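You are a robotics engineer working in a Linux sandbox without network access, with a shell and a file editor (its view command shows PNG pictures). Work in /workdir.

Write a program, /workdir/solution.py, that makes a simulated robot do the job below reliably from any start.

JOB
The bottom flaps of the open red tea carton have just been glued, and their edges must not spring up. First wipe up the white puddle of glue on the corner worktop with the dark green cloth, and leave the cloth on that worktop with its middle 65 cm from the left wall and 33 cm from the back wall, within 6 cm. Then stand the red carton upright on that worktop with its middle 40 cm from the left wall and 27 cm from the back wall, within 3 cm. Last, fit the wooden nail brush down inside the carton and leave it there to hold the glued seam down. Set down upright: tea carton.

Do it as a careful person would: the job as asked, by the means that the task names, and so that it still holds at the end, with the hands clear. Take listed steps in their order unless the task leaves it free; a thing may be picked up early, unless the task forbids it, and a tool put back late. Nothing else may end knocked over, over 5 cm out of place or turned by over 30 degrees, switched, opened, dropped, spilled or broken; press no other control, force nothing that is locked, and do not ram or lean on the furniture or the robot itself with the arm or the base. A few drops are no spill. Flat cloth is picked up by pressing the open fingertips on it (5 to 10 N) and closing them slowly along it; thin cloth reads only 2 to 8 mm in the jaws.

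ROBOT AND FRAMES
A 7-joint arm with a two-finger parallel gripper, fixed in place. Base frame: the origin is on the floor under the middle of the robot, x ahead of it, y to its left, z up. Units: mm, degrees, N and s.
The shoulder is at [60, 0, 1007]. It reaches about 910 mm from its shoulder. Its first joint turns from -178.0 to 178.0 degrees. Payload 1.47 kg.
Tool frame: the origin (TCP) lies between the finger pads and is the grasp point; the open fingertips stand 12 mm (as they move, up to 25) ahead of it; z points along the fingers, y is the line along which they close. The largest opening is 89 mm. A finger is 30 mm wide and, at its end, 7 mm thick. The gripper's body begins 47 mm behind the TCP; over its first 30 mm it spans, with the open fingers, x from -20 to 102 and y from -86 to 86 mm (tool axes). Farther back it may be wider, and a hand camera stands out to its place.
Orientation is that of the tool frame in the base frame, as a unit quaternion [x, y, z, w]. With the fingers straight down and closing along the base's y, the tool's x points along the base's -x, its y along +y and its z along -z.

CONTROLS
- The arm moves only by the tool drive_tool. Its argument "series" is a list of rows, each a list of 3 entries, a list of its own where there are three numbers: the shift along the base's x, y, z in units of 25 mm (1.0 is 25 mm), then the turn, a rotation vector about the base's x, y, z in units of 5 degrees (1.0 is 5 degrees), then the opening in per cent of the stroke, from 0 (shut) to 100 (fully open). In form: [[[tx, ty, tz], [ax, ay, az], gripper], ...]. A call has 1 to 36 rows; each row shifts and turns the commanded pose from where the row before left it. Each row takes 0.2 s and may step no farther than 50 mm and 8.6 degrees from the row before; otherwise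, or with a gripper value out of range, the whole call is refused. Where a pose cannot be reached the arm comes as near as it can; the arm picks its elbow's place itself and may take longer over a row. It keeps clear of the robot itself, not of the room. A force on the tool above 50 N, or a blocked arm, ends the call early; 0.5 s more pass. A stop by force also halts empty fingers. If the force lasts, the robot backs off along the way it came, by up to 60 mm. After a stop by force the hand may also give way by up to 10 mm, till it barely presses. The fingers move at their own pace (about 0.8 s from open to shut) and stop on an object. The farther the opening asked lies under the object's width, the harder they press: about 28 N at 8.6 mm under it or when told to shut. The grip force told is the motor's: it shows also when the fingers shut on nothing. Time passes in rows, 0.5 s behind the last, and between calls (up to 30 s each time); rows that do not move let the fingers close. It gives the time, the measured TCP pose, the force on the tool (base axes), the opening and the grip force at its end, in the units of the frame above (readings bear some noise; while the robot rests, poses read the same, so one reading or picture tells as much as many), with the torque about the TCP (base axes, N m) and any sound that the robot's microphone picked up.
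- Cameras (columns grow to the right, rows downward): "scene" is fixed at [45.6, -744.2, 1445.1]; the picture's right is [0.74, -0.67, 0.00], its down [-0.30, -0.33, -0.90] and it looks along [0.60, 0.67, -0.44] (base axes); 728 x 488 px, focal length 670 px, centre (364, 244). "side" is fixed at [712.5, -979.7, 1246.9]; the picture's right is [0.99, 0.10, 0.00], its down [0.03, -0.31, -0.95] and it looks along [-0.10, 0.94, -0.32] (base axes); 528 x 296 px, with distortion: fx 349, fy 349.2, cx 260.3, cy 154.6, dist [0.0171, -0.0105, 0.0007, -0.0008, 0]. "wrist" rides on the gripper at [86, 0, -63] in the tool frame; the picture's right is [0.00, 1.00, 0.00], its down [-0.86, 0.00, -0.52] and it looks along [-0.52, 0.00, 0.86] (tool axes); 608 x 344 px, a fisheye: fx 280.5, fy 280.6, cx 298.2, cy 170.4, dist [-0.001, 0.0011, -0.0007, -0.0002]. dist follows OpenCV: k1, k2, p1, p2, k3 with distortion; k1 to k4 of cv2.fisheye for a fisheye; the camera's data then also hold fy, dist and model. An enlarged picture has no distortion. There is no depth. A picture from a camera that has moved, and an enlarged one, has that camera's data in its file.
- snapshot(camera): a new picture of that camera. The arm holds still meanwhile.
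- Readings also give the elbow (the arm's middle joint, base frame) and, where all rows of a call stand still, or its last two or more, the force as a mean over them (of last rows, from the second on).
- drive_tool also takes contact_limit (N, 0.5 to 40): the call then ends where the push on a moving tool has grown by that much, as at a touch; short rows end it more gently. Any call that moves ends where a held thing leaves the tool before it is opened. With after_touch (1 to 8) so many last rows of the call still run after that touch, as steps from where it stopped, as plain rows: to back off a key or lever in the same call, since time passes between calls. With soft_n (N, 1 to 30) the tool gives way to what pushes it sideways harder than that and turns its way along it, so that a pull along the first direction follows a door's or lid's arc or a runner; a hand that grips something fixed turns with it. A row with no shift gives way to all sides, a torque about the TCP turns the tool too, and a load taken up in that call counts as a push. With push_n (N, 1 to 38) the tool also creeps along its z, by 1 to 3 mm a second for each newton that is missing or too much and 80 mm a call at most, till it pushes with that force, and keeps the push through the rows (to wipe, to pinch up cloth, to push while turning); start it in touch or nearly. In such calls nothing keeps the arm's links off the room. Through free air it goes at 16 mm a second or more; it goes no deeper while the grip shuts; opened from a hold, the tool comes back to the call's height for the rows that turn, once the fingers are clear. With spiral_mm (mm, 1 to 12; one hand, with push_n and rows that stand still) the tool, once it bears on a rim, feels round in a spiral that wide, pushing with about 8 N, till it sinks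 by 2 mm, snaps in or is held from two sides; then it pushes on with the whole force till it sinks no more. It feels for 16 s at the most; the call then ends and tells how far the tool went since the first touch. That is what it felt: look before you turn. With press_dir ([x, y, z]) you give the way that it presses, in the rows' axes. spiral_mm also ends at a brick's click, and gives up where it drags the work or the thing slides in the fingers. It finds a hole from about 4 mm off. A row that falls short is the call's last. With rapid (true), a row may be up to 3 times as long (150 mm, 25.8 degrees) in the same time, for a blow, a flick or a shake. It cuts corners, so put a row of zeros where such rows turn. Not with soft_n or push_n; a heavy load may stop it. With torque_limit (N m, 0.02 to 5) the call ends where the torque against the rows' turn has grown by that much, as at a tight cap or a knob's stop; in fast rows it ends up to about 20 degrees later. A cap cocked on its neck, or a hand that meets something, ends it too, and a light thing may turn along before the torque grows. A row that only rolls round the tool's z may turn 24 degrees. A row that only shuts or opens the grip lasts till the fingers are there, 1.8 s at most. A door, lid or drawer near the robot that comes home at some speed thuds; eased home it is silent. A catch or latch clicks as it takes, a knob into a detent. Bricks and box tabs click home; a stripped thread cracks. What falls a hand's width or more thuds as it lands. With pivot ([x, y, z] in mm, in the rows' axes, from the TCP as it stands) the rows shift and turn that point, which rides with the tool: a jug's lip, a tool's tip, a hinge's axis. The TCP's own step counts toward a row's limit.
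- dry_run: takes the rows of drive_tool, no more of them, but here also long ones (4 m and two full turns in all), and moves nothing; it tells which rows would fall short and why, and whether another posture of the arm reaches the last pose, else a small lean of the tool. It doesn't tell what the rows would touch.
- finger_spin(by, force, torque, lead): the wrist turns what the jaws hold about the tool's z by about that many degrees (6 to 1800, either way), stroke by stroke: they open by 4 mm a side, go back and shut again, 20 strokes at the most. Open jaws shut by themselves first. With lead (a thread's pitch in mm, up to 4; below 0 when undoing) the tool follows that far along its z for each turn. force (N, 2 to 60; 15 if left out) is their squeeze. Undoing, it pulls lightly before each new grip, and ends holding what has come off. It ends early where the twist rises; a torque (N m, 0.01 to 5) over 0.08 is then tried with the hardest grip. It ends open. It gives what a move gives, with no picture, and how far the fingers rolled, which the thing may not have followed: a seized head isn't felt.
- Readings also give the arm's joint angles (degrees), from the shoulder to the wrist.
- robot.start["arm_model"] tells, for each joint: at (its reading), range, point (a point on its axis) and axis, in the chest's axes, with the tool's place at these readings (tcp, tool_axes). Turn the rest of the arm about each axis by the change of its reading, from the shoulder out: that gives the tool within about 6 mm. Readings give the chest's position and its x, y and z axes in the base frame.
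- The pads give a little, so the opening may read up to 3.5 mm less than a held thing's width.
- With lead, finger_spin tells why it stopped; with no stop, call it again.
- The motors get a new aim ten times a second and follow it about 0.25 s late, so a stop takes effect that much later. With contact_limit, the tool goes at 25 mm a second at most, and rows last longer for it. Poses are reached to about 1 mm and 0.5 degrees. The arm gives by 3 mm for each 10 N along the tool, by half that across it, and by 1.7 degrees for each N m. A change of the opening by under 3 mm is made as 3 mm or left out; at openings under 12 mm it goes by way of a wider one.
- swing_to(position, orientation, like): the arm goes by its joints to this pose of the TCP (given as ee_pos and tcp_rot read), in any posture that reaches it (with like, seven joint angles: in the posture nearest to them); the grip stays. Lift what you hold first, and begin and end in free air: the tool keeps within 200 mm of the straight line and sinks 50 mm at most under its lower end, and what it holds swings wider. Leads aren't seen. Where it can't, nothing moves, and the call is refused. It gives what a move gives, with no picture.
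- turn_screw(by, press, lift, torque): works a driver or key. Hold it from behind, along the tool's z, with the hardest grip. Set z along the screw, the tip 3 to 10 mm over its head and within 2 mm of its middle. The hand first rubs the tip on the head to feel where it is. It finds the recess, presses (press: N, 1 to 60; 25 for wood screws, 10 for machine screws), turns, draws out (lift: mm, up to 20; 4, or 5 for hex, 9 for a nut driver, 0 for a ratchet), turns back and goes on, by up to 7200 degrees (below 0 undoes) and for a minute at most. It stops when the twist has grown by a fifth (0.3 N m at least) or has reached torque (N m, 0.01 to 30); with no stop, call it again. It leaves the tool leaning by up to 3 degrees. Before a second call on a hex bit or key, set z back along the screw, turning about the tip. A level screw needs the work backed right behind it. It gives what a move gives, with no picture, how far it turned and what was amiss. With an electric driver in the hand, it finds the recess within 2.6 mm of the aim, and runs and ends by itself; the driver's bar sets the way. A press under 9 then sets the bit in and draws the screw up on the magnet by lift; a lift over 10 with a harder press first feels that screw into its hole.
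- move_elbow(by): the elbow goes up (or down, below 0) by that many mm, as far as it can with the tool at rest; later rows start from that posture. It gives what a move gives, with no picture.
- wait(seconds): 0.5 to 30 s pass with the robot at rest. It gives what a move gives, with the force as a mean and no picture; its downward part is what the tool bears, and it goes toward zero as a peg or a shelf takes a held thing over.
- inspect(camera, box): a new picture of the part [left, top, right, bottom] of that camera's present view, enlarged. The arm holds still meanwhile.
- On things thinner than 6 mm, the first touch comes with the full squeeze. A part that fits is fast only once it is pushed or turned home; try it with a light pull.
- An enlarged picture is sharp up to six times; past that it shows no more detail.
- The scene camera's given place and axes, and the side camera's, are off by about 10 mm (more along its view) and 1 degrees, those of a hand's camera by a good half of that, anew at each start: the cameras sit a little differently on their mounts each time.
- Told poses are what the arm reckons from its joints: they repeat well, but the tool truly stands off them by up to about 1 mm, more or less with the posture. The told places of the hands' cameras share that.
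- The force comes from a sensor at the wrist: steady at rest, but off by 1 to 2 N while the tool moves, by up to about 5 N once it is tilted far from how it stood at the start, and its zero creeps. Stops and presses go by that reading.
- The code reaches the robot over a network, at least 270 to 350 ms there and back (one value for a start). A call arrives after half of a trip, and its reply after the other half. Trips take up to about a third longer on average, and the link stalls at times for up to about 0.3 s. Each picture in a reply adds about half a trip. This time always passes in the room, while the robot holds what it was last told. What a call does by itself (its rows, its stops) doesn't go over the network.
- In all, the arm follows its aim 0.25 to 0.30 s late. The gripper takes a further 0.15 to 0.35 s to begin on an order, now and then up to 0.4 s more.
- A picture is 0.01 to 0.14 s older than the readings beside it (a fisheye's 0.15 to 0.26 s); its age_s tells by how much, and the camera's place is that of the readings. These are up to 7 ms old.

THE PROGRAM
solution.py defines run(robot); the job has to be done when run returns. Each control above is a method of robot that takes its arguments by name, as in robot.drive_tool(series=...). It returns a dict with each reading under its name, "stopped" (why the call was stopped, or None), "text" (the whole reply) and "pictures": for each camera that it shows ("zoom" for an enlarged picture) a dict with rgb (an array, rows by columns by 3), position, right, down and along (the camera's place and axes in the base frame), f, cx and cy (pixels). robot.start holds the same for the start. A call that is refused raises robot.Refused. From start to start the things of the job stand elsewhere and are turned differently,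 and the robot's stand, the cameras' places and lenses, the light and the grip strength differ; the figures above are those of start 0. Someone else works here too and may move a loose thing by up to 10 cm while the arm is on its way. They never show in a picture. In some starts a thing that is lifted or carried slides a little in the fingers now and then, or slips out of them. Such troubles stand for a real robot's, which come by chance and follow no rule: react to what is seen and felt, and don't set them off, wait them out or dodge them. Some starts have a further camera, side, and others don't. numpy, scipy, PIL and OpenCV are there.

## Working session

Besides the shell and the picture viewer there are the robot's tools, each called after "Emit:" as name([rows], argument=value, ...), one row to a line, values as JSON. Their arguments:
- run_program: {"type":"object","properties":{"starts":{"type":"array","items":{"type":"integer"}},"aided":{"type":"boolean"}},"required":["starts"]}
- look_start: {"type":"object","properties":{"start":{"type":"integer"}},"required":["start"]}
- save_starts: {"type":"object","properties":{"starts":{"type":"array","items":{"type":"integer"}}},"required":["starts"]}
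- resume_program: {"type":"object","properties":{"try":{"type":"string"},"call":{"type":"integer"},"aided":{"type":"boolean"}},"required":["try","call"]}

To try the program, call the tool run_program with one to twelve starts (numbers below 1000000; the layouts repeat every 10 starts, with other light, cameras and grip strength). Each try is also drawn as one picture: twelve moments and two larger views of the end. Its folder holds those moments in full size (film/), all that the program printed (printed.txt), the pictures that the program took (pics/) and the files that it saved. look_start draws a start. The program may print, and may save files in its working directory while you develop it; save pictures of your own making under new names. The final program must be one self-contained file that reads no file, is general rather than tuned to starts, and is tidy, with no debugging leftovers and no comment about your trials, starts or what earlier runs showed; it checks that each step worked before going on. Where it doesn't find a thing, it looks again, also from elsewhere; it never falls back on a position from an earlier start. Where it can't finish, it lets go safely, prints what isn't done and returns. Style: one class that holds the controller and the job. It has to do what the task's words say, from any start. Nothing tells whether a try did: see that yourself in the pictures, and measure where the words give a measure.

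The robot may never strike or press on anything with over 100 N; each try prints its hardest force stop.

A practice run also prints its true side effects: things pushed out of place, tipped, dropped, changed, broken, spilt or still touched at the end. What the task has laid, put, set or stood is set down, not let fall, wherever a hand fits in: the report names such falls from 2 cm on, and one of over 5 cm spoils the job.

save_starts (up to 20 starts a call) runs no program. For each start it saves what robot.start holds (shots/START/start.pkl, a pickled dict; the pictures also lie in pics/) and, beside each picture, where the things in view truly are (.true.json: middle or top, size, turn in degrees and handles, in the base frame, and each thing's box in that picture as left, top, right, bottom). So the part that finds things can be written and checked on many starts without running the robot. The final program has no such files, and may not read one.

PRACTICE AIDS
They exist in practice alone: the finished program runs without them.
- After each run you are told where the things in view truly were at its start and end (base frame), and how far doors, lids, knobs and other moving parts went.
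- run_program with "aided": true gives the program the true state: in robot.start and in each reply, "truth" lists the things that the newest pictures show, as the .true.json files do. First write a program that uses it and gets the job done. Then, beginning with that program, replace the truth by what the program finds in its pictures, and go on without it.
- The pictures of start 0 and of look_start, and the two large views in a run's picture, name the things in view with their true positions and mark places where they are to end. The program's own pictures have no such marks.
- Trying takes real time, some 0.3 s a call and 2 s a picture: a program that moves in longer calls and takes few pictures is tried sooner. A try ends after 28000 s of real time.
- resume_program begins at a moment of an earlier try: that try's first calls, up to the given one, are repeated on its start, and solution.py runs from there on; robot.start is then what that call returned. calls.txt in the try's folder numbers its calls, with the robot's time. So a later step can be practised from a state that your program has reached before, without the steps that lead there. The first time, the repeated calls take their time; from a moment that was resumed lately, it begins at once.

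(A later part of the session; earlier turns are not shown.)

```bash
cd /workdir; cat src/30_cam.py src/40_room.py src/45_room2.py src/47_room3.py
```

```text
    # ------------------------------------------------------------------ cameras

    def camera(self, view):
        """A picture's camera place and axes (as rows) in the room frame."""
        axes = np.array([view["right"], view["down"], view["along"]])
        error = self.camera_error if view["on_hand"] else np.zeros(6)
        return self.to_room(view["position"] + error[:3] @ axes), self.turn(error[3:]) @ axes @ self.axes

    def project(self, view, points):
        place, axes = self.camera(view)
        local = (np.asarray(points, float) - place) @ axes.T
        radius = np.hypot(local[..., 0], local[..., 1]) + 1e-9
        angle = np.arctan2(radius, local[..., 2])
        if view.get("model") == "fisheye":
            bent = angle * np.polyval(np.r_[view["dist"][::-1], 1], np.minimum(angle, 1.5) ** 2)
        else:
            bent = np.tan(np.minimum(angle, 1.5))
        return local[..., :2] * (bent / radius)[..., None] * (view["f"], view.get("fy", view["f"])) + (view["cx"], view["cy"])

    def on_level(self, view, pixels, height):
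        """Where the rays of some pixels meet a level plane."""
        place, axes = self.camera(view)
        flat = (np.asarray(pixels, float) - (view["cx"], view["cy"])) / (view["f"], view.get("fy", view["f"]))
        bent = np.linalg.norm(flat, axis=-1, keepdims=True) + 1e-9
        if view.get("model") == "fisheye":
            angle = bent / np.polyval(np.r_[view["dist"][::-1], 1], bent ** 2)
        else:
            angle = np.arctan(bent)
        rays = np.concatenate([flat / bent * np.sin(angle), np.cos(angle)], axis=-1) @ axes
        return place + rays * (height - place[2]) / np.minimum(rays[..., 2:], -1e-3)

    def prepare(self, picture, on_hand=True):
        """Adds to a picture its log colours and the mask of the pixels that show the room."""
        view = dict(picture, on_hand=on_hand)
        smooth = cv2.GaussianBlur(picture["rgb"].astype(np.float32), (0, 0), 0.8)
        view["log"] = np.log(smooth + 4)
        free = np.zeros(smooth.shape[:2], np.uint8)
        cv2.circle(free, (round(view["cx"]), round(view["cy"])), round(view["f"] * 1.04) if on_hand else 9999, 1, -1)
        if on_hand:
            position, rotation = self.pose
            width = self.state["grip_width"]
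            for side in (-1, 1):
                finger = np.array(list(itertools.product(
                    (-19, 19), side * (width / 2 + np.array([-5, 17])), (self.tip_length(width) + 5, -45))))
                outline = self.project(view, position + finger @ rotation.T)
                cv2.fillConvexPoly(free, cv2.convexHull(outline.astype(np.int32)), 0)
        view["free"] = free.astype(np.float32)
        return view

    def look(self, camera="wrist"):
        return self.prepare(self.robot.snapshot(camera=camera)["pictures"][camera], camera == "wrist")

    def sample(self, view, image, points):
        """Values of an image at the pixels that show a grid of points; NaN where they are hidden."""
        pixels = self.project(view, points).astype(np.float32)
        values = cv2.remap(image, pixels, None, cv2.INTER_LINEAR)
        values[cv2.remap(view["free"], pixels, None, cv2.INTER_LINEAR) < 0.99] = np.nan
        return values

    @staticmethod
    def grid(middle, reach, pitch):
        """A level grid of points: rows run along x, columns along y."""
        x, y = np.meshgrid(*(np.arange(-r, r + pitch / 2, pitch) for r in np.broadcast_to(reach, 2)))
        return np.dstack([x, y, 0 * x]) + middle

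    # ------------------------------------------------------------------ measuring the room

    def green_patch(self, view, height=15.0):
        """Outline of the largest dark green patch within reach, laid on a level plane; None if there is none."""
        log = view["log"]
        green = (log[..., 1] - log[..., 0] > 0.42) & (log[..., 1] - log[..., 2] > 0.1) & (view["free"] > 0)
        green = cv2.morphologyEx(green.astype(np.uint8), cv2.MORPH_CLOSE, np.ones((3, 3)))
        best, best_area = None, 2500
        for contour in cv2.findContours(green, cv2.RETR_EXTERNAL, cv2.CHAIN_APPROX_NONE)[0]:
            outline = self.on_level(view, contour[:, 0], height)[:, :2].astype(np.float32)
            area = cv2.contourArea(outline)
            if best_area < area < 40000 and np.linalg.norm(outline.mean(axis=0) - self.shoulder[:2]) < 850:
                best, best_area = outline, area
        return best

    @staticmethod
    def middle_of(outline):
        moments = cv2.moments(outline.astype(np.float32))
        return np.array([moments["m10"], moments["m01"], 0.0]) / moments["m00"]

    def furniture_yaw(self, views, middle):
        """Direction, within a quarter turn, that the straight level edges round a point share."""
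        angles, weights = [], []
        for view in views:
            plan = self.sample(view, view["log"].mean(axis=2), self.grid(middle, 400, 2))
            grey = np.clip((np.nan_to_num(plan, nan=3.0) - 1.5) * 62, 0, 255).astype(np.uint8)
            seen = ndimage.binary_erosion(np.isfinite(plan), iterations=4)
            lines = cv2.createLineSegmentDetector().detect(grey)[0]
            for x0, y0, x1, y1 in [] if lines is None else lines[:, 0]:
                if seen[int((y0 + y1) / 2), int((x0 + x1) / 2)]:
                    angles.append(self.azimuth((x1 - x0, y1 - y0)))
                    weights.append(np.hypot(x1 - x0, y1 - y0) ** 2)
        if not angles:
            raise RuntimeError("no edge of the furniture is to be seen")
        trials = np.arange(-45, 45, 0.1)
        apart = (np.subtract.outer(trials, angles) + 45) % 90 - 45
        return trials[np.argmax(np.exp(-0.5 * (apart / 1.2) ** 2) @ weights)]

    def face_the_worktop(self, hand_view):
        """Puts the frame under the shoulder with y towards the back wall; gives the cloth's rough place."""
        others = [self.prepare(picture, False) for name, picture in self.robot.start["pictures"].items() if name != "wrist"]
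        for view in [hand_view] + others:
            outline = self.green_patch(view)
            if outline is not None:
                below = self.shoulder * (1, 1, 0)
                self.shift_frame(below, self.azimuth(self.middle_of(outline) - below) - 90)
                self.shift_frame(np.zeros(3), self.furniture_yaw([hand_view], self.middle_of(self.green_patch(view))))
                return self.middle_of(self.green_patch(view))
        raise RuntimeError("no camera shows the cloth")

    def first_views(self, cloth):
        """Comes down from the start pose, well clear of the wall cabinet, and looks ahead, right and left."""
        position, rotation = self.pose
        level = self.shoulder[2] + 45
        self.follow([(np.r_[position[:2] * 0.92, min(position[2], level)], rotation)])
        ahead = np.array([0, np.clip(cloth[1] - 50, 345, 450), level])
        self.swing((ahead, self.hand(90, 40)))
        self.set_opening(STROKE, 1)
        views = [self.look()]
        for spot, yaw in ((ahead, 180), (ahead, 0), (ahead + (np.clip(cloth[0] + 10, -260, -60), 0, 0), 90)):
            self.follow([(spot, self.hand(yaw, 40))])
            views.append(self.look())
        return views

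    def white_patches(self, view):
        """Pixel outlines of flat, puddle-sized patches that are brighter than all round them, sharpest first."""
        blue = view["log"][..., 2]
        slope = np.hypot(*np.gradient(blue))
        hidden = cv2.dilate((view["free"] == 0).astype(np.uint8), np.ones((5, 5)), borderValue=1, borderType=cv2.BORDER_CONSTANT)
        found = []
        for level in np.arange(blue.max() - 0.2, np.median(blue), -0.12):
            for contour in cv2.findContours((blue > level).astype(np.uint8), cv2.RETR_EXTERNAL, cv2.CHAIN_APPROX_NONE)[0]:
                column, row = contour[:, 0].T
                if len(contour) < 40 or hidden[row, column].any():
                    continue
                outline = self.on_level(view, contour[:, 0], 0)[:, :2].astype(np.float32)
                area = cv2.contourArea(outline)
                round_enough = area > 0.88 * cv2.contourArea(cv2.convexHull(outline)) and area > 1.1 * cv2.minEnclosingCircle(outline)[1] ** 2
                inner = view["log"][int(row.mean()), int(column.mean())]
                if 900 < area < 16000 and round_enough and np.ptp(inner) < 0.42:
                    found.append((np.percentile(slope[row, column], 20), contour[:, 0]))
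        return [contour for sharpness, contour in sorted(found, key=lambda item: -item[0]) if sharpness > 0.08]

    def puddle_outline(self, view, near, within):
        """The puddle's edge in a picture, to a fraction of a pixel, or None."""
        for contour in self.white_patches(view):
            rough = self.on_level(view, contour, 0)
            if np.linalg.norm(self.middle_of(rough[:, :2]) - near) < within:
                smooth = ndimage.gaussian_filter1d(contour.astype(float), 2, axis=0, mode="wrap")
                normal = (np.roll(smooth, 1, axis=0) - np.roll(smooth, -1, axis=0))[:, ::-1] * (1, -1)
                normal /= np.linalg.norm(normal, axis=1, keepdims=True) + 1e-9
                offsets = np.linspace(-4, 4, 17)
                rays = (smooth[:, None] + offsets[:, None] * normal[:, None]).astype(np.float32)
                steps = np.diff(cv2.remap(np.exp(view["log"][..., 2]), rays, None, cv2.INTER_LINEAR), axis=1) ** 2 + 1e-6
                return smooth + normal * (steps @ (offsets[1:] - 0.25) / steps.sum(axis=1))[:, None]
        return None

    def find_puddle(self, views):
        """Rough place of the white patch that most pictures agree on."""
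        places = [[self.middle_of(self.on_level(view, contour, 0)[:, :2]) for contour in self.white_patches(view)[:8]] for view in views]
        best, most = None, 1.0
        for place in itertools.chain(*places):
            votes = sum(max([np.exp(-np.linalg.norm(other - place) / 80) for other in seen], default=0) for seen in places)
            if votes > most and np.linalg.norm(place[:2] - self.shoulder[:2]) < 800:
                best, most = place, votes
        return best

    def calibrate(self, views, puddle):
        """Finds the worktop's height and how the hand camera truly sits: so that all pictures show one puddle."""
        sights = [(view, self.puddle_outline(view, puddle, 60)) for view in views]
        sights = [(view, pixels) for view, pixels in sights if pixels is not None]
        if len(sights) < 2:
            raise RuntimeError("the puddle is not seen from two sides")

        def shapes(guess):
            self.camera_error = guess[:6]
            rows = []
            for view, pixels in sights:
                m = cv2.moments(self.on_level(view, pixels, guess[6])[:, :2].astype(np.float32))
                size = np.sqrt(m["m00"])
                rows.append([m["m10"] / m["m00"], m["m01"] / m["m00"], 0.4 * size,
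                             4 * (m["mu20"] - m["mu02"]) / size ** 3, 8 * m["mu11"] / size ** 3])
            return np.array(rows)

        def misfit(guess):
            rows = shapes(guess)
            return np.r_[(rows - rows.mean(axis=0)).ravel() / 0.5, guess[:6] / (4, 4, 10, 0.6, 0.6, 0.6)]

        start = np.r_[self.camera_error, 0.0]
        fit = start + least_squares(lambda step: misfit(start + step - 10), np.full(7, 10.0), diff_step=0.005, loss="soft_l1", f_scale=2).x - 10
        rows = shapes(fit)
        self.shift_frame(fit[6] * UP)
        return np.r_[np.median(rows[:, :2], axis=0), 0]

    def steps(self, views, shade, line, across, places, width):
        """Mean rise of a shade across a level line, for each picture and each place that the line may have.

        Also gives how much of the line each picture shows there. Coloured things are left out.
        """
        points = line[:, None] + np.outer(places, across)
        colours = np.array([self.sample(view, view["log"], points) for view in views])
        profiles = np.where(np.abs(colours[..., 0] - colours[..., 1]) < 0.35, colours @ shade, np.nan)
        level = ndimage.uniform_filter1d(np.nan_to_num(profiles), width, axis=2)
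        level[ndimage.maximum_filter1d(np.isnan(profiles), width, axis=2, mode="constant", cval=True)] = np.nan
        rise = np.clip(np.roll(level, -width // 2, axis=2) - np.roll(level, width // 2, axis=2), -0.5, 0.5)
        seen = np.isfinite(rise).mean(axis=1)
        return np.nan_to_num(rise).mean(axis=1) / (seen + 1e-6), seen

    def find_walls(self, views, puddle):
        """Moves the frame's origin into the corner of the walls; gives the puddle's place in the new frame."""
        def pooled(rise, seen):
            return (rise * seen).sum(axis=0) / (seen.sum(axis=0) + 0.4)

        known = self.origin + self.axes @ puddle
        self.shift_frame(puddle, self.furniture_yaw(views, puddle))
        x, y = np.eye(3)[:2]

        # The front edge shows in every picture; a worktop's depth behind it the darker wall panel begins.
        places = np.arange(self.shoulder[1] + 150, 0)
        rise, seen = self.steps(views, (0, 0, 1), np.outer(np.arange(-250, 300, 6), x), y, places, 4)
        edge = (np.sqrt(np.abs(rise)) * (seen > 0.15)).sum(axis=0)
        line = np.outer(np.arange(0, 450, 6), x)
        foot = -pooled(*self.steps(views, (0.3, 0.4, 0.3), line, y, places + WORKTOP_DEPTH - WALL_PANEL, 6))
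        both = edge / edge.max() + 0.6 * ndimage.maximum_filter1d(foot, 21) / foot.max()
        front = places[np.argmax(both)]
        back = (2 * front + places[np.argmax(np.where(np.abs(places - front) < 25, foot, 0))]) / 3 + WORKTOP_DEPTH

        # The left wall is paler and less brown than the worktop.
        places = np.arange(-900, -40)
        line = np.outer(np.arange(front + 15, front + 330, 5), y)
        broad = pooled(*self.steps(views, (-1, 0, 1.3), line, x, places, 30))
        sharp = pooled(*self.steps(views, (-0.5, 0, 1.5), line, x, places, 6))
        left = places[np.argmin(np.where(np.abs(places - places[np.argmin(broad)]) < 30, sharp, 0))]
        if broad.min() > -0.08:
            raise RuntimeError("the left wall is not to be seen")

        self.shift_frame(np.array([left, back, 0.0]))
        self.furniture = {name: (np.add(low, high) / 2, np.eye(3), np.subtract(high, low)) for name, (low, high) in FURNITURE.items()}
        return self.to_room(known)

    def survey(self):
        """Measures the room, the hand camera's error and where the loose things lie; gives the puddle's outline."""
        views = [self.prepare(self.robot.start["pictures"]["wrist"])]
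        views += self.first_views(self.face_the_worktop(views[0]))
        puddle = self.find_puddle(views)
        if puddle is None:
            for offset in ((120, 0, -40), (240, 0, -40)):
                self.follow([(self.pose[0] * (0, 1, 0) + (offset[0] - 180, 0, self.shoulder[2] + offset[2]), self.hand(90, 30))])
                views.append(self.look())
            puddle = self.find_puddle(views)
        if puddle is None:
            raise RuntimeError("the puddle is not to be seen")
        puddle = self.find_walls(views, self.calibrate(views, puddle))
        self.note_things(views)
        for yaw, lean in ((215, 10), (165, 15), (90, 25), (15, 15), (-35, 10)):
            view = self.look_at(puddle, [(yaw, lean + more, 175 + 2 * more, -90) for more in (0, 10, -8)])
            views += [view] if view else []
        puddle = self.find_walls(views, self.calibrate(views, puddle))
        self.note_things(views[:5])
        edges = ((view, self.puddle_outline(view, puddle, 60)) for view in views[::-1])
        return next(self.on_level(view, pixels, 0) for view, pixels in edges if pixels is not None)
```

```bash
cd /workdir; cat src/50_things.py src/60_grip.py src/70_cloth.py
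```

```text
    # ------------------------------------------------------------------ finding the loose things

    @staticmethod
    def ramp(values, low, high):
        return np.clip((values - low) / (high - low), 0, 1)

    def tint(self, log):
        """How yellow-brown log colours are, much the same in light and in shade."""
        return log[..., 0] - log[..., 2] + 0.12 * log.mean(axis=-1)

    def likeness(self, view, name):
        """For each pixel, from 0 to 1, how much it looks like the carton's red or the brush's wood."""
        log = cv2.GaussianBlur(view["log"], (0, 0), 0.7 if name == "carton" else 1.1)
        red, green, blue = np.moveaxis(np.exp(log), -1, 0)
        hue = (green - blue) / np.maximum(red - blue, 3)
        if name == "carton":
            image = self.ramp(1 - green / (red - 1), 0.26, 0.46) * self.ramp(hue, 0.25, 0.16)
            solid = cv2.morphologyEx(image, cv2.MORPH_OPEN, np.ones((3, 3)))
            printed = cv2.morphologyEx(solid, cv2.MORPH_CLOSE, cv2.getStructuringElement(cv2.MORPH_ELLIPSE, (17, 17)))
            image = np.maximum(image, printed * (red > 0.8 * cv2.blur(red, (15, 15))))
        else:
            worktop = self.sample(view, log, self.grid(np.array([420, -280, 0]), (400, 130), 8))
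            glare = 1 + 8 * np.maximum(log.mean(axis=2) - 5, 0)
            above = (self.tint(log) - np.nanmedian(self.tint(worktop))) * glare
            image = self.ramp(above, 0.13, 0.29) * self.ramp(hue, 0.38, 0.48) * self.ramp(hue, 1.2, 1.0) * self.ramp(red / blue, 4, 3)
        return (image * view["free"]).astype(np.float32)

    @staticmethod
    def surface(rings, pitch):
        """Points and area normals of the walls through some level rectangles (half length, half width, height)."""
        corners = np.array([(1, -1, 1), (1, 1, 1), (-1, 1, 1), (-1, -1, 1), (1, -1, 1)])
        points, normals = [], []
        for low, high in zip(rings, rings[1:]):
            for (a, b), (d, c) in zip(zip(corners * low, corners[1:] * low), zip(corners * high, corners[1:] * high)):
                counts = [max(1, round(np.linalg.norm(side) / pitch)) for side in (b - a, d - a)]
                for s, t in itertools.product(*((np.arange(count) + 0.5) / count for count in counts)):
                    points.append((1 - t) * (a + s * (b - a)) + t * (d + s * (c - d)))
                    normals.append(np.cross((1 - t) * (b - a) + t * (c - d), (1 - s) * (d - a) + s * (c - b)) / np.prod(counts))
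        return np.array(points), np.array(normals)

    def skin(self, name):
        """The part of a thing's surface that has its colour, about the thing's middle."""
        if name not in self.skins:
            points, normals = self.surface(RINGS[name], SIZES[name][0] / 39)
            label = (name == "carton") & (np.abs(normals[:, 0]) > np.abs(normals[:, 1])) & (points[:, 2] < 8)
            self.skins[name] = points[~label], normals[~label]
        return self.skins[name]

    def layers(self, view, name, blur):
        """A picture's free pixels and its likeness to a thing, blurred."""
        if (name, blur) not in view:
            view[name, blur] = cv2.GaussianBlur(np.dstack([view["free"], self.likeness(view, name)]), (0, 0), blur)
        return view[name, blur]

    def cover(self, view, name, placing, blur=0.6, every=1):
        """How many pixels a thing's colour would fill: in all, in free sight, and where the picture has that colour."""
        points, normals = (part[::every] for part in self.skin(name))
        points = placing[0] + points @ placing[1].T
        sight = self.camera(view)[0] - points
        sizes = np.einsum("ij,ij->i", normals @ placing[1].T, sight) / np.linalg.norm(sight, axis=1) ** 3
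        sizes, points = every * view["f"] ** 2 * sizes[sizes > 0], points[sizes > 0]
        if not len(points):
            return np.array([1.0, 0.0, 0.0])
        pixels = self.project(view, points)[None].astype(np.float32)
        return np.r_[sizes.sum(), sizes @ cv2.remap(self.layers(view, name, blur), pixels, None, cv2.INTER_LINEAR)[0]]

    def settle(self, view, name, place, start, rough=False):
        """Tunes the numbers of a placing, place(numbers) -> (middle, rotation), to a picture; gives score and numbers."""
        blur, every, step = (2.5, 3, 14.0) if rough else (0.6, 1, 3.0)

        def cost(numbers):
            whole, free, coloured = self.cover(view, name, place(numbers), blur, every)
            return 0.45 * free + 0.1 * (whole - free) - coloured

        simplex = np.vstack([start, start + step * np.eye(len(start))])
        fit = minimize(cost, start, method="Nelder-Mead", options={"initial_simplex": simplex, "xatol": step / 10, "fatol": np.inf})
        return -fit.fun, fit.x

    def patches(self, view, name):
        """Middles and pixel counts of the largest patches over the worktop that have a thing's colour."""
        mask = (self.layers(view, name, 0.6)[..., 1] > 0.5).astype(np.uint8)
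        _, labels, stats, centres = cv2.connectedComponentsWithStats(mask)
        found = []
        for index in 1 + np.argsort(-stats[1:, cv2.CC_STAT_AREA])[:8]:
            middle = self.on_level(view, centres[index], 0.6 * SIZES[name][2])
            if stats[index, cv2.CC_STAT_AREA] < 60 or not (0 < middle[0] < 860 and -470 < middle[1] < -40):
                continue
            patch = labels == index
            around = ndimage.binary_dilation(patch, iterations=7) & ~ndimage.binary_dilation(patch, iterations=3)
            stain = np.median(view["log"][patch, 0]) < np.percentile(view["log"][around, 0], 35) + 0.15
            if name == "carton" or not stain:
                found.append((middle, stats[index, cv2.CC_STAT_AREA]))
        return found[:3]

    def locate(self, view, name):
        """(quality from 0 to 1, middle, rotation) of the carton or the brush as a picture shows it, or None."""
        def resting(roll):
            height = SIZES[name][2 if roll % 180 == 0 else 1] / 2
            return lambda x: (np.array([x[0], x[1], height]), self.turn(x[2] * UP) @ self.turn((roll, 0, 0)))

        best = None
        for middle, area in self.patches(view, name):
            if name == "carton":
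                middle = middle + 28 * self.heading(self.azimuth(middle - self.camera(view)[0]))
            starts = [np.r_[middle[:2], yaw] for yaw in (0, 45, 90, 135)]
            if name in self.things:
                starts.append(np.r_[self.things[name][0][:2], self.azimuth(self.things[name][1][:, 0])])
            _, start = max((self.settle(view, name, resting(0), start, rough=True) for start in starts), key=lambda fit: fit[0])
            for roll in (0,) if name == "carton" else (0, 90, -90, 180):
                place = resting(roll)
                numbers = self.settle(view, name, place, self.settle(view, name, place, start, rough=True)[1])[1]
                whole, free, coloured = self.cover(view, name, place(numbers))
                quality = coloured / max(free + max(area - coloured, 0), 1) * min(1, 0.15 + free / whole) - 0.03 * (roll != 0)
                if best is None or quality > best[0]:
                    best = (quality, *place(numbers))
        return best

    def locate_cloth(self, view):
        """(quality from 0 to 1, middle, rotation, size) of the cloth as a picture shows it, or None."""
        outline = self.green_patch(view)
        if outline is None:
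            return None
        points = np.c_[outline, np.full(len(outline), 15)][None]
        hidden = np.isnan(self.sample(dict(view, free=cv2.erode(view["free"], np.ones((7, 7)), borderValue=0)), view["free"], points))
        _, size, yaw = cv2.minAreaRect(outline)
        return 1 - 2 * hidden.mean(), self.middle_of(outline) + 18 * UP, self.turn(yaw * UP), np.r_[np.multiply(size, 0.9), 36]

    def note(self, name, views, least):
        """Notes where a thing lies from the picture that shows it best; tells whether one shows it well enough."""
        fits = [self.locate_cloth(view) if name == "cloth" else self.locate(view, name) for view in views if view]
        fit = max(filter(None, fits), key=lambda fit: fit[0], default=None)
        if fit is None or fit[0] < least:
            return False
        self.things[name] = fit[1:] if name == "cloth" else (*fit[1:], SIZES[name])
        return True

    def note_things(self, views):
        for name in ("cloth", "carton", "brush"):
            self.note(name, views, 0.45)

    def close_views(self, name):
        """(yaw, lean, distance) of the hand for a good look at a thing, the best first."""
        if name != "carton":
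            return [(yaw, lean, 225) for lean in (30, 40, 20) for yaw in (90, 120, 60, 150)]
        square = self.azimuth(self.things[name][1][:, 1]) % 180
        return [(square + more, lean, 235) for lean in (52, 45) for more in (0, 15, -15, 30, -30, 50, -50)]

    def find(self, name):
        """Looks closely at a thing where it was last seen, then all over the worktop; gives middle and rotation."""
        self.set_opening(STROKE, 1)
        overviews = [(250, -250), (550, -300), (130, -220), (400, -200), (720, -280)]
        for _ in range(8):
            if name in self.things:
                expected = self.things[name][0]
                view = self.look_at(expected, self.close_views(name))
                if self.note(name, [view], 0.55):
                    if np.linalg.norm(self.things[name][0] - expected) < 45:
                        return self.things[name][:2]
                    continue
            while overviews and not self.note(name, [self.overview(overviews.pop(0))], 0.45):
                pass
        raise RuntimeError(f"the {name} is not to be found")

    def overview(self, spot):
        return self.look_at(np.r_[spot, 0], [(yaw, lean, 310) for lean in (48, 38) for yaw in (90, 115, 65)])

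    def has_moved(self, name):
        """Takes a last look from where the hand is about to grasp; notes the new place if the thing has left its own."""
        view, before = self.look(), self.things[name]
        if name == "carton":
            _, free, coloured = self.cover(view, name, before)
            seen = sum(area for _, area in self.patches(view, name))
            if coloured > 0.3 * free - 60 and seen < 2.5 * free + 250:
                return False
            self.note(name, [view], 0.45)
            return True
        if not self.note(name, [view], 0.55):
            return True
        return np.linalg.norm(self.things[name][0] - before[0]) > (20 if name == "cloth" else 5)

    # ------------------------------------------------------------------ taking and leaving things

    @staticmethod
    def raised(pose, by):
        return pose[0] + by * UP, pose[1]

    @staticmethod
    def backed(pose, by):
        return pose[0] - by * pose[1][:, 2], pose[1]

    @staticmethod
    def relative(pose, placing):
        """A thing's placing as seen from the tool at a pose."""
        return (placing[0] - pose[0]) @ pose[1], pose[1].T @ placing[1]

    @staticmethod
    def pose_for(placing, in_hand):
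        """The tool's pose that brings a held thing to a placing."""
        rotation = placing[1] @ in_hand[1].T
        return placing[0] - rotation @ in_hand[0], rotation

    def load(self, name, in_hand):
        """Balls that stand for a held thing. Their radius is below 0, as a load needs less room than the arm."""
        if name == "cloth":
            return np.array([(x, 0, 12, 28) for x in (-30, 0, 30)], float)
        points = np.array(list(itertools.product(np.linspace(-0.5, 0.5, 7), (-0.5, 0, 0.5), (-0.5, 0.5)))) * SIZES[name]
        return np.c_[in_hand[0] + points @ in_hand[1].T, np.full(len(points), -6)]

    def holds(self, name):
        low, high = GRIP_WIDTHS[name]
        return low < self.state["grip_width"] < high

    def choose(self, name, options, opening):
        """The first of some plans with ample room, else the roomiest; None if none can be done.

        A plan is a dict: "ready" and "grip" are the poses before and at the grasp, "in_hand" is the thing's placing
        in the tool's frame, "lift" the rise after the grasp, and "over" the pose to which the thing is carried.
        """
        def standing_room(plan):
            checks = [(plan["ready"], None, ()), (plan["grip"], None, (name,)),
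                      (plan["over"], self.load(name, plan["in_hand"]), (name,))]
            rooms = [-np.inf if joints is None else self.clearance(joints, opening, held, ignore)
                     for joints, held, ignore in ((self.posture(pose), held, ignore) for pose, held, ignore in checks)]
            return min(AMPLE, rooms[0] + 8, *rooms[1:])

        best, most = None, TIGHT
        home = self.posture(self.hub)
        for room, plan in sorted(((standing_room(plan), plan) for plan in options), key=lambda item: -item[0])[:12]:
            if room <= most + (0 if best is None else 3):
                break
            joints = self.best_route(home, plan["ready"], opening)[1]
            if joints is not None:
                near, joints = self.rehearse(joints, [plan["grip"], self.raised(plan["grip"], plan["lift"])], opening, None, (name,))
                room = min(room, near)
            if joints is not None:
                held = self.load(name, plan["in_hand"])
                room = min(room, self.best_route(joints, plan["over"], opening / 2, held, (name,), plan["heights"])[0])
                if room > most:
                    best, most = plan, room
        return best

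    def reach(self, name, plan, opening):
        """Brings the open hand to a plan's pose before the grasp; tells whether the thing is still there."""
        self.set_opening(opening, 1)
        if not self.go(plan["ready"], then=([plan["grip"]], (name,))):
            self.withdraw()
            return False
        return not self.has_moved(name)

    def lift(self, name, plan):
        """Lifts what the fingers have shut on; lets go again if that is not the thing."""
        if self.holds(name):
            self.held = name
            self.follow([self.raised(self.pose, plan["lift"])], stride=6)
        if self.held and self.holds(name):
            self.things.pop(name)
            return True
        self.let_go(name)
        return False

    def carry(self, name, goal, in_hand, heights):
        """Carries the held thing to a pose; tells whether it is there. If it slips out, the hand draws back."""
        for _ in range(3):
            least, _, poses = self.best_route(self.joints, goal, self.state["grip_width"], self.load(name, in_hand), (), heights)
            if least < 0:
                break
            arrived = self.follow(poses, stride=18, swivel=5)
            if not self.holds(name):
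                break
            if arrived:
                return True
        self.put_down(name, in_hand)
        return False

    def put_down(self, name, in_hand):
        """Lowers the held thing till it rests, lets go and draws back. Notes where it should now be."""
        if self.holds(name):
            position, rotation = self.pose
            balls = self.load(name, in_hand)
            gap = np.min((position + balls[:, :3] @ rotation.T)[:, 2] - np.maximum(balls[:, 3], 0))
            self.follow([self.raised(self.pose, -max(gap, 0) - 7)], stride=4 if name == "cloth" else 2, contact_limit=3)
        position, rotation = self.pose
        size = SIZES.get(name, np.array([120, 120, 44]))
        middle, yaw = position + rotation @ in_hand[0], self.azimuth(rotation @ in_hand[1][:, 0])
        self.things[name] = (np.r_[middle[:2], size[2] / 2], self.turn(yaw * UP), size)
        self.let_go(name)

    def let_go(self, name):
        self.set_opening({"cloth": 72, "carton": 24, "brush": 54}[name], 10 if name == "cloth" else 4)
        self.held = None
        self.withdraw()

    def withdraw(self):
        """Draws the hand back from the things, along its fingers or straight up, as far as there is room."""
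        start = self.pose
        ways = [move(start, by) for by in (65, 50, 35, 20) for move in (self.backed, self.raised)]
        rooms = [self.rehearse(self.joints, [way], self.opening, None, tuple(self.things))[0] for way in ways]
        enough = min(TIGHT, self.clearance(self.joints, self.opening, None, tuple(self.things)) - 1)
        way = next((way for way, room in zip(ways, rooms) if room >= enough), None)
        if way is not None:
            self.follow([way], stride=8)

    # ------------------------------------------------------------------ the glue and the cloth

    def take_cloth(self, next_spot):
        """Presses the open fingertips on the cloth and pinches it up; tells whether it hangs in the hand."""
        middle = self.find("cloth")[0] * (1, 1, 0)
        plan = self.choose("cloth", [
            {"ready": (middle + 90 * UP, self.hand(yaw)), "grip": (middle + 28 * UP, self.hand(yaw)), "lift": 45,
             "in_hand": (np.zeros(3), np.eye(3)), "over": (next_spot + 75 * UP, self.hand(90)), "heights": (0, 110)}
            for yaw in (90, 60, 120, 30, 150, 0, 180, -30, 210)], 67)
        if plan is None:
            raise RuntimeError("the hand has no room to take the cloth")
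        if not self.reach("cloth", plan, 67):
            return False
        self.follow([(middle + 68 * UP, plan["grip"][1])])
        self.follow([(middle + 16 * UP, plan["grip"][1])], stride=3, contact_limit=5)
        self.drive(self.still([67] * 3 + list(np.linspace(64, 0, 20)) + [0] * 3), push_n=7)
        return self.lift("cloth", plan)

    def wiping_lanes(self, glue):
        """Corners of a path that covers the glue to and fro, lengthwise, crosswise and lengthwise again."""
        low, high = glue.min(axis=0)[:2] - 8, glue.max(axis=0)[:2] + 8
        low[1] = max(low[1], 50 - WORKTOP_DEPTH)
        corners = []
        for along in (0, 1, 0):
            across = 1 - along
            lanes = np.linspace(low[across] + 8, high[across] - 8, int(np.ceil((high - low)[across] / 24)))
            ends = [low[along], high[along]]
            if corners:
                lanes = sorted(lanes, key=lambda lane: abs(lane - corners[-1][across]))
                ends.sort(key=lambda end: abs(end - corners[-1][along]))
            for index, lane in enumerate(lanes):
                for end in ends[::-1] if index % 2 else ends:
                    corners.append(np.array([end, lane, 0] if along == 0 else [lane, end, 0]))
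        return corners

    def wipe(self, glue):
        """Rubs the held cloth over the glue with a steady push; tells whether it did so to the end."""
        in_hand, corners = (np.zeros(3), np.eye(3)), self.wiping_lanes(glue)

        def room(yaw):
            postures = [self.posture((corner + 35 * UP, self.hand(yaw))) for corner in corners]
            return min(-np.inf if joints is None else self.clearance(joints, 20, self.load("cloth", in_hand), ("worktop",))
                       for joints in postures)

        rotation = self.hand(max((90, 60, 120, 30, 150, 0, 180), key=lambda yaw: min(room(yaw), AMPLE)))
        middle = np.mean(corners, axis=0)
        if not self.carry("cloth", (middle + 75 * UP, rotation), in_hand, (0, 110)):
            return False
        self.follow([(middle + 20 * UP, rotation)], stride=3, contact_limit=4)
        path = [middle]
        for corner in corners + [middle]:
            path += list(np.linspace(path[-1], corner, int(np.linalg.norm(corner - path[-1]) / 16) + 2)[1:])
        stopped = self.drive([(step, np.zeros(3), 0) for step in np.diff(path, axis=0)], push_n=6)
        self.follow([(np.r_[self.pose[0][:2], 80], rotation)], stride=8)
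        if not self.holds("cloth"):
            self.put_down("cloth", in_hand)
        return not stopped and self.held is not None

    def lay_cloth(self):
        in_hand = (np.zeros(3), np.eye(3))
        if self.carry("cloth", (CLOTH_GOAL + 75 * UP, self.pose[1]), in_hand, (0, 110)):
            self.put_down("cloth", in_hand)

    def glue_left(self, puddle):
        """Points round the puddle's place that are still pale in pictures from two sides, or None if it is clean."""
        middle = self.middle_of(puddle[:, :2])
        points = self.grid(middle, np.ptp(puddle[:, :2], axis=0) / 2 + 45, 1.5)
        pale = []
        for yaws in ((90, 70, 110), (160, 20, 140)):
            view = self.look_at(middle, [(yaw, lean, 210, -90) for yaw in yaws for lean in (25, 35, 15)])
            if view:
                log = self.sample(view, view["log"], points)
                shade = log[..., 2] - self.tint(log) * 2
                usual = cv2.medianBlur(np.nan_to_num(40 * shade + 50).clip(0, 255).astype(np.uint8), 61) / 40 - 1.25
                pale.append(np.minimum(shade - usual, 4 * (np.nanmedian(self.tint(log)) - self.tint(log))))
        if not pale:
            raise RuntimeError("the wiped place cannot be looked at")
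        on_worktop = points[..., 1] > 12 - WORKTOP_DEPTH
        glue = ndimage.binary_opening((np.fmin.reduce(pale) > 0.2) & on_worktop, np.ones((2, 2)))
        return points[glue] if glue.sum() > 12 else None

    def cloth_is_in_place(self):
        return np.linalg.norm((self.find("cloth")[0] - CLOTH_GOAL)[:2]) < CLOTH_SLACK

    def wipe_up(self, puddle):
        """Wipes till no glue is seen and leaves the cloth in its place."""
        glue, wipes = puddle, 0
        for _ in range(10):
            if not self.take_cloth(CLOTH_GOAL if glue is None else glue.mean(axis=0)):
                continue
            wiped = glue is not None and self.wipe(glue)
            if self.held:
                self.lay_cloth()
            if wiped:
                glue, wipes = None, wipes + 1
            if glue is None and self.cloth_is_in_place():
                glue = self.glue_left(puddle)
                if glue is None:
                    return
                if wipes >= 3:
                    print("Not sure: after three wipes the worktop still looks pale in places.")
                    return
        raise RuntimeError("the cloth does not stay in the hand")
```

```bash
cd /workdir; cat src/80_carton.py src/85_brush.py src/90_job.py; cat dev/build.sh dev/tail_common.py dev/tail_full.py; cat dev/off.py
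```

```text
    # ------------------------------------------------------------------ the carton

    def carton_plans(self, middle, rotation):
        """Ways to pinch an end wall of the carton and to stand it in its place, lengthwise along the back wall."""
        yaw = self.azimuth(rotation[:, 0])
        nearest = round(yaw / 180) * 180
        for lean, final_yaw, end, side in itertools.product((24, 33, 14, 42), (nearest, yaw), (1, -1), (1, -1)):
            outwards, across = end * rotation[:, 0], side * rotation[:, 1]
            tool = self.turn(WALL_SLOPE * np.cross(outwards, UP)) @ self.hand(self.azimuth(across), lean, self.azimuth(-across))
            grip = (middle + 64 * outwards - 2 * across + (36 - 0.1 * (33 - lean)) * UP, tool)
            in_hand = self.relative(grip, (middle, rotation))
            over = self.raised(self.pose_for((CARTON_GOAL + middle[2] * UP, self.turn(final_yaw * UP)), in_hand), 18)
            yield {"ready": self.backed(grip, 52), "grip": grip, "lift": 18, "in_hand": in_hand, "over": over,
                   "heights": (0, grip[0][2] + 46)}

    def stand_carton(self):
        """Moves the carton till it is seen to stand in its place."""
        for _ in range(9):
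            middle, rotation = self.find("carton")
            if np.linalg.norm((middle - CARTON_GOAL)[:2]) < CARTON_SLACK:
                return
            plan = self.choose("carton", list(self.carton_plans(middle, rotation)), 28)
            if plan is None:
                raise RuntimeError("the hand has no room to take the carton")
            if not self.reach("carton", plan, 28):
                continue
            if not self.follow([plan["grip"]], stride=3, contact_limit=3):
                self.withdraw()
                continue
            self.set_opening(0, 8)
            if self.lift("carton", plan) and self.carry("carton", plan["over"], plan["in_hand"], plan["heights"]):
                self.put_down("carton", plan["in_hand"])
        raise RuntimeError("the carton does not get to its place")

    # ------------------------------------------------------------------ the brush

    def entry(self, in_hand, outwards, depth=1.0):
        """The tool's pose with the brush slanting into the carton, its held end up and towards outwards.

        At depth 0 the brush hangs just over the mouth; at 1 it is as low as the fingers, which are too wide for
        the mouth, let it go.
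        """
        level = np.column_stack([outwards, np.cross(UP, outwards), UP])
        rotation = self.turn(BRUSH_TILT * np.cross(outwards, UP)) @ level
        corner = rotation @ (SIZES["brush"] / 2 * (-1, 0, -1))
        rim = SIZES["carton"][2]
        middle = self.things["carton"][0] * (1, 1, 0) - (27 + 10 * depth) * outwards - corner
        position, tool = self.pose_for((middle, rotation), in_hand)
        tips = min((position + tool @ (x, 0, self.tip_length(36)))[2] for x in (-15, 15))
        return position + ((1 - depth) * (rim + 16) + depth * max(rim + 1.5 - tips, 4)) * UP, tool

    def brush_grips(self, middle, rotation):
        """Poses that grip the brush by one end, each with the brush's placing in the hand (its x to the held end)."""
        height = 10 if rotation[2, 2] > 0.5 else 2
        for lean, end, side in itertools.product((15, 25, 5, 35, -8), (1, -1), (1, -1)):
            outwards = end * rotation[:, 0]
            tool = self.hand(self.azimuth(side * outwards), lean, self.azimuth(outwards))
            grip = self.backed((middle + 34 * outwards + height * UP, tool), self.tip_length(36) - 8)
            yield grip, self.relative(grip, (middle, self.turn(self.azimuth(outwards) * UP)))

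    def brush_plans(self, middle, rotation):
        for grip, in_hand in self.brush_grips(middle, rotation):
            for way in (1, -1):
                yield {"ready": self.backed(grip, 45), "grip": grip, "lift": 22, "in_hand": in_hand, "way": way,
                       "over": self.entry(in_hand, way * self.things["carton"][1][:, 0], 0), "heights": (0, 110, 150)}

    def take_brush(self, plan):
        if not self.reach("brush", plan, 58):
            return False
        if not self.follow([plan["grip"]], stride=3, contact_limit=3):
            self.withdraw()
            return False
        self.set_opening(22, 8)
        return self.lift("brush", plan)

    def brush_in_hand(self, view, in_hand):
        """The brush's placing in the hand as a picture shows it; it may have slid or tipped between the pads."""
        position, rotation = self.pose

        def slid(x):
            tip = self.turn((0, x[2], 0))
            pads = np.array([0, 0, 15])
            return pads + tip @ (in_hand[0] - pads) + (x[0], 0, x[1]), tip @ in_hand[1]

        def place(x):
            middle, turned = slid(x)
            return position + rotation @ middle, rotation @ turned

        whole, free, coloured = self.cover(view, "brush", place(np.zeros(3)))
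        score, numbers = self.settle(view, "brush", place, self.settle(view, "brush", place, np.zeros(3), rough=True)[1])
        self.dbg = (numbers, score, coloured - 0.45 * free - 0.1 * (whole - free), whole, free)
        return in_hand

    def fit_brush(self):
        """Takes the brush by one end and lowers it into the carton, till it is seen to lie in there."""
        for _ in range(8):
            self.stand_carton()
            middle, rotation = self.find("brush")
            plan = self.choose("brush", list(self.brush_plans(middle, rotation)), 58)
            if plan is None:
                raise RuntimeError("the hand has no room to take the brush")
            if not (self.take_brush(plan) and self.carry("brush", plan["over"], plan["in_hand"], plan["heights"])):
                continue
            in_hand = self.brush_in_hand(self.look(), plan["in_hand"])
            outwards = plan["way"] * self.things["carton"][1][:, 0]
            self.follow([self.entry(in_hand, outwards)], stride=3, contact_limit=3)
            self.look()
            self.set_opening(46, 3)
            self.held = None
            self.withdraw()
            self.find("carton")
            return
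        raise RuntimeError("the brush does not get into the carton")

    # ------------------------------------------------------------------ the job

    def work(self):
        puddle = self.survey()
        self.wipe_up(puddle)
        self.stand_carton()
        self.fit_brush()
        self.go_home()


def run(robot):
    GlueJob(robot).work()
#!/bin/bash
cd /workdir
if [ "$1" = final ]; then cat src/*.py > solution.py; else cat src/*.py dev/tail_common.py dev/tail_$1.py > solution.py; fi
python -m py_compile solution.py && wc -l solution.py

# ---- development harness
import pickle, traceback, time
TRACE = open('trace.txt', 'w')
def log(*a, **k): print(*a, file=TRACE, flush=True)
class Spy:
    def __init__(s, robot):
        s.r = robot; s.start = robot.start; s.Refused = robot.Refused; s.T = {}; s.log = []; s.n = 0; s.job = None; s.note(robot.start)
    def note(s, rep):
        t = rep.get('truth')
        if t:
            if isinstance(t, dict): t = t.get('things', t)
            for k in t: s.T[k['name']] = k
        return rep
    def __getattr__(s, name):
        def call(**kw):
            rep = s.note(getattr(s.r, name)(**kw)); s.n += 1
            if 'ee_pos' in rep and s.job is not None:
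                j = s.job; old = j.state; j.state = rep; p, R = j.pose; y, t = j.yaw_and_tilt(R); j.state = old
                opts = {k: v for k, v in kw.items() if k not in ('series', 'position', 'orientation', 'like')}
                log('  #%d %s%s %s t%.0f p%s yaw%.0f tilt%s J%s F%s w%.1f %s' % (s.n, name[:5], len(kw.get('series', '')), opts or '', rep['t'], p.round().astype(int).tolist(), y, t[:2].round().astype(int).tolist(), np.round(rep['joint angles']).astype(int).tolist(), rep['force'], rep['grip_width'], (rep['stopped'] or '')[:90]), flush=True)
            return rep
        return call
class Dev(GlueJob):
    tag = ''
    def look(s, camera='wrist'):
        v = super().look(camera); spy = s.robot
        spy.log.append(dict(tag=s.tag, n=spy.n, cam=camera, pic={k: x for k, x in v.items() if k not in ('log', 'free', 'on_hand')}, state={k: x for k, x in s.state.items() if k not in ('pictures', 'truth')}, T=dict(spy.T), axes=s.axes, origin=s.origin, err=s.camera_error.copy(), things=dict(s.things)))
        log('  #%d look %d %s' % (spy.n, len(spy.log) - 1, s.tag))
        return v
    def true(s, name):
        t = s.robot.T[name]; return s.to_room(t['centre']), t.get('yaw', 0) - s.azimuth(s.axes[:, 0])
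    def dump(s):
        st = {k: v for k, v in s.robot.start.items() if k != 'truth'}
        pickle.dump(dict(start=st, log=s.robot.log), open('log.pkl', 'wb'))
NAMES = {'carton': 'tea box', 'brush': 'nail brush', 'cloth': 'dark green cloth'}
def fmt(x):
    if isinstance(x, np.ndarray): return str(np.round(x, 1).tolist()) if x.size < 7 else 'arr%s' % (x.shape,)
    if isinstance(x, dict): return 'view' if 'rgb' in x else '{' + ', '.join('%s:%s' % (k, fmt(v)) for k, v in x.items() if k in ('grip', 'over', 'way')) + '}'
    if isinstance(x, (tuple, list)): return '(' + ', '.join(fmt(v) for v in x[:5]) + ')' if len(x) < 8 else 'list%d' % len(x)
    return '%.2f' % x if isinstance(x, float) else str(x)
def traced(name):
    def f(s, *a, **k):
        old = s.tag; s.tag = name + (':' + a[0] if a and isinstance(a[0], str) else ''); t = time.time()
        if name not in ('locate', 'note'): log('>', s.tag)
        try: r = getattr(GlueJob, name)(s, *a, **k)
        finally: tag = s.tag; s.tag = old
        extra = ''
        if name == 'locate': tag += ':' + a[1]; extra = r and 'yaw %.1f up %.1f' % (s.azimuth(r[2][:, 0]), r[2][2, 2])
        if name == 'find' and NAMES[a[0]] in s.robot.T: extra = 'yaw %.1f TRUE %s' % (s.azimuth(r[1][:, 0]), fmt(s.true(NAMES[a[0]])))
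        if name == 'brush_in_hand': extra = fmt(getattr(s, 'dbg', ''))
        if name == 'survey': extra = 'origin %s yaw %.2f cam %s' % (fmt(s.origin), s.azimuth(s.axes[:, 0]), fmt(s.camera_error))
        log('<', tag, fmt(r), extra, 'cpu %.1f' % (time.time() - t)); return r
    return f
for n in ('survey find locate choose has_moved lift carry put_down wipe take_cloth glue_left stand_carton take_brush brush_in_hand fit_brush go_home brush_lies_inside lay_brush_aside').split():
    if hasattr(GlueJob, n): setattr(Dev, n, traced(n))
def run(robot):
    spy = Spy(robot); j = Dev(spy); spy.job = j
    try: j.work()
    except Exception: print(traceback.format_exc()[-900:])
    j.dump()
import sys,glob,pickle,numpy as np,cv2,types
sys.path.insert(0,'/workdir/dev')
from room import truth
from mont import mont,load
src=''.join(open(f).read() for f in sorted(glob.glob('/workdir/src/*.py')))
M=types.ModuleType('M'); exec(compile(src,'prog','exec'),M.__dict__); open('/tmp/prog.py','w').write(src)
UP=M.UP
def job(start):
    r=types.SimpleNamespace(start=start); return M.GlueJob(r)
def trueframe(j,T):
    w=T['corner worktop']; j.axes=j.turn(w['yaw']*UP); j.origin=np.array(w['top'])-j.axes@[430,-230,0]
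    j.furniture={n:((np.add(a,b))/2,np.eye(3),np.subtract(b,a)*1.) for n,(a,b) in M.FURNITURE.items()}
def show(im): return (255*np.clip(np.nan_to_num(im)/255.,0,1)**0.7).astype(np.uint8)[:,:,::-1].copy()
def loadrun(run):
    D=pickle.load(open(f'/workdir/runs/{run}/log.pkl','rb')); j=job(D['start']); V=[]
    for l in D['log']:
        j.state=l['state']; v=j.prepare(l['pic'],l['cam']=='wrist'); v['tag']=l['tag']; v['T']=l['T']; v['l']=l; V.append(v)
    j.state=D['start']
    return j,V,D
RUNS=['011_start6','011_start9']+['012_start%d'%i for i in (0,1,2,3,4,5,7,8,11,13)]
def trueroom(j,T,p):
    w=T['corner worktop']; A=j.turn(w['yaw']*UP); O=np.array(w['top'])-A@[430,-230,0]
    return (j.origin+j.axes@p-O)@A
def calibrated(run):
    j,V,D=loadrun(run); j.face_the_worktop()
    F=[j.prepare(D['start']['pictures']['wrist'])]+[v for v in V if v['tag']=='first' and v['on_hand']]
    p=j.calibrate(F,j.find_puddle(F)); C=[v for v in V if v['tag']=='cal']; p=j.calibrate(F+C,p)
    return j,V,F,C,p
def plot(panels,out='/workdir/view/a.png',W=1000,H=190):
    ims=[]
    for name,curves in panels.items():
        im=np.full((H,W,3),255,np.uint8); x0=min(c[0].min() for c in curves); x1=max(c[0].max() for c in curves)
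        y0=min(np.nanmin(c[1]) for c in curves); y1=max(np.nanmax(c[1]) for c in curves)
        X=lambda x:(x-x0)/(x1-x0)*(W-1); Y=lambda y:(y1-y)/(y1-y0)*(H-16)+2
        st=20 if x1-x0<300 else 100
        for x in np.arange(np.ceil(x0/st)*st,x1,st): cv2.line(im,(int(X(x)),0),(int(X(x)),H),(220,220,220)); cv2.putText(im,'%d'%x,(int(X(x)),H-3),0,.4,(0,0,0))
        cv2.line(im,(0,int(Y(0))),(W,int(Y(0))),(150,150,150))
        for k,(x,y) in enumerate(curves):
            ok=np.isfinite(y); cv2.polylines(im,[np.c_[X(x[ok]),Y(y[ok])].astype(np.int32)],False,[int(c) for c in np.random.RandomState(k).randint(0,220,3)],1,cv2.LINE_AA)
        cv2.putText(im,'%s  %.2f..%.2f'%(name,y0,y1),(5,14),0,.5,(0,0,200)); ims.append(im)
    cv2.imwrite(out,np.vstack(ims))
def full(run):
    j,V,F,C,p=calibrated(run); B=[v for v in V if v['tag']=='brush'][:1]; p=j.find_walls(F+C+B,p); return j,V,F,C,p
def tp(j,v,n):
    t=v['T'][{'carton':'tea box','brush':'nail brush'}[n]]; return j.to_room(t['centre']),t['yaw']-j.azimuth(j.axes[:,0])
```

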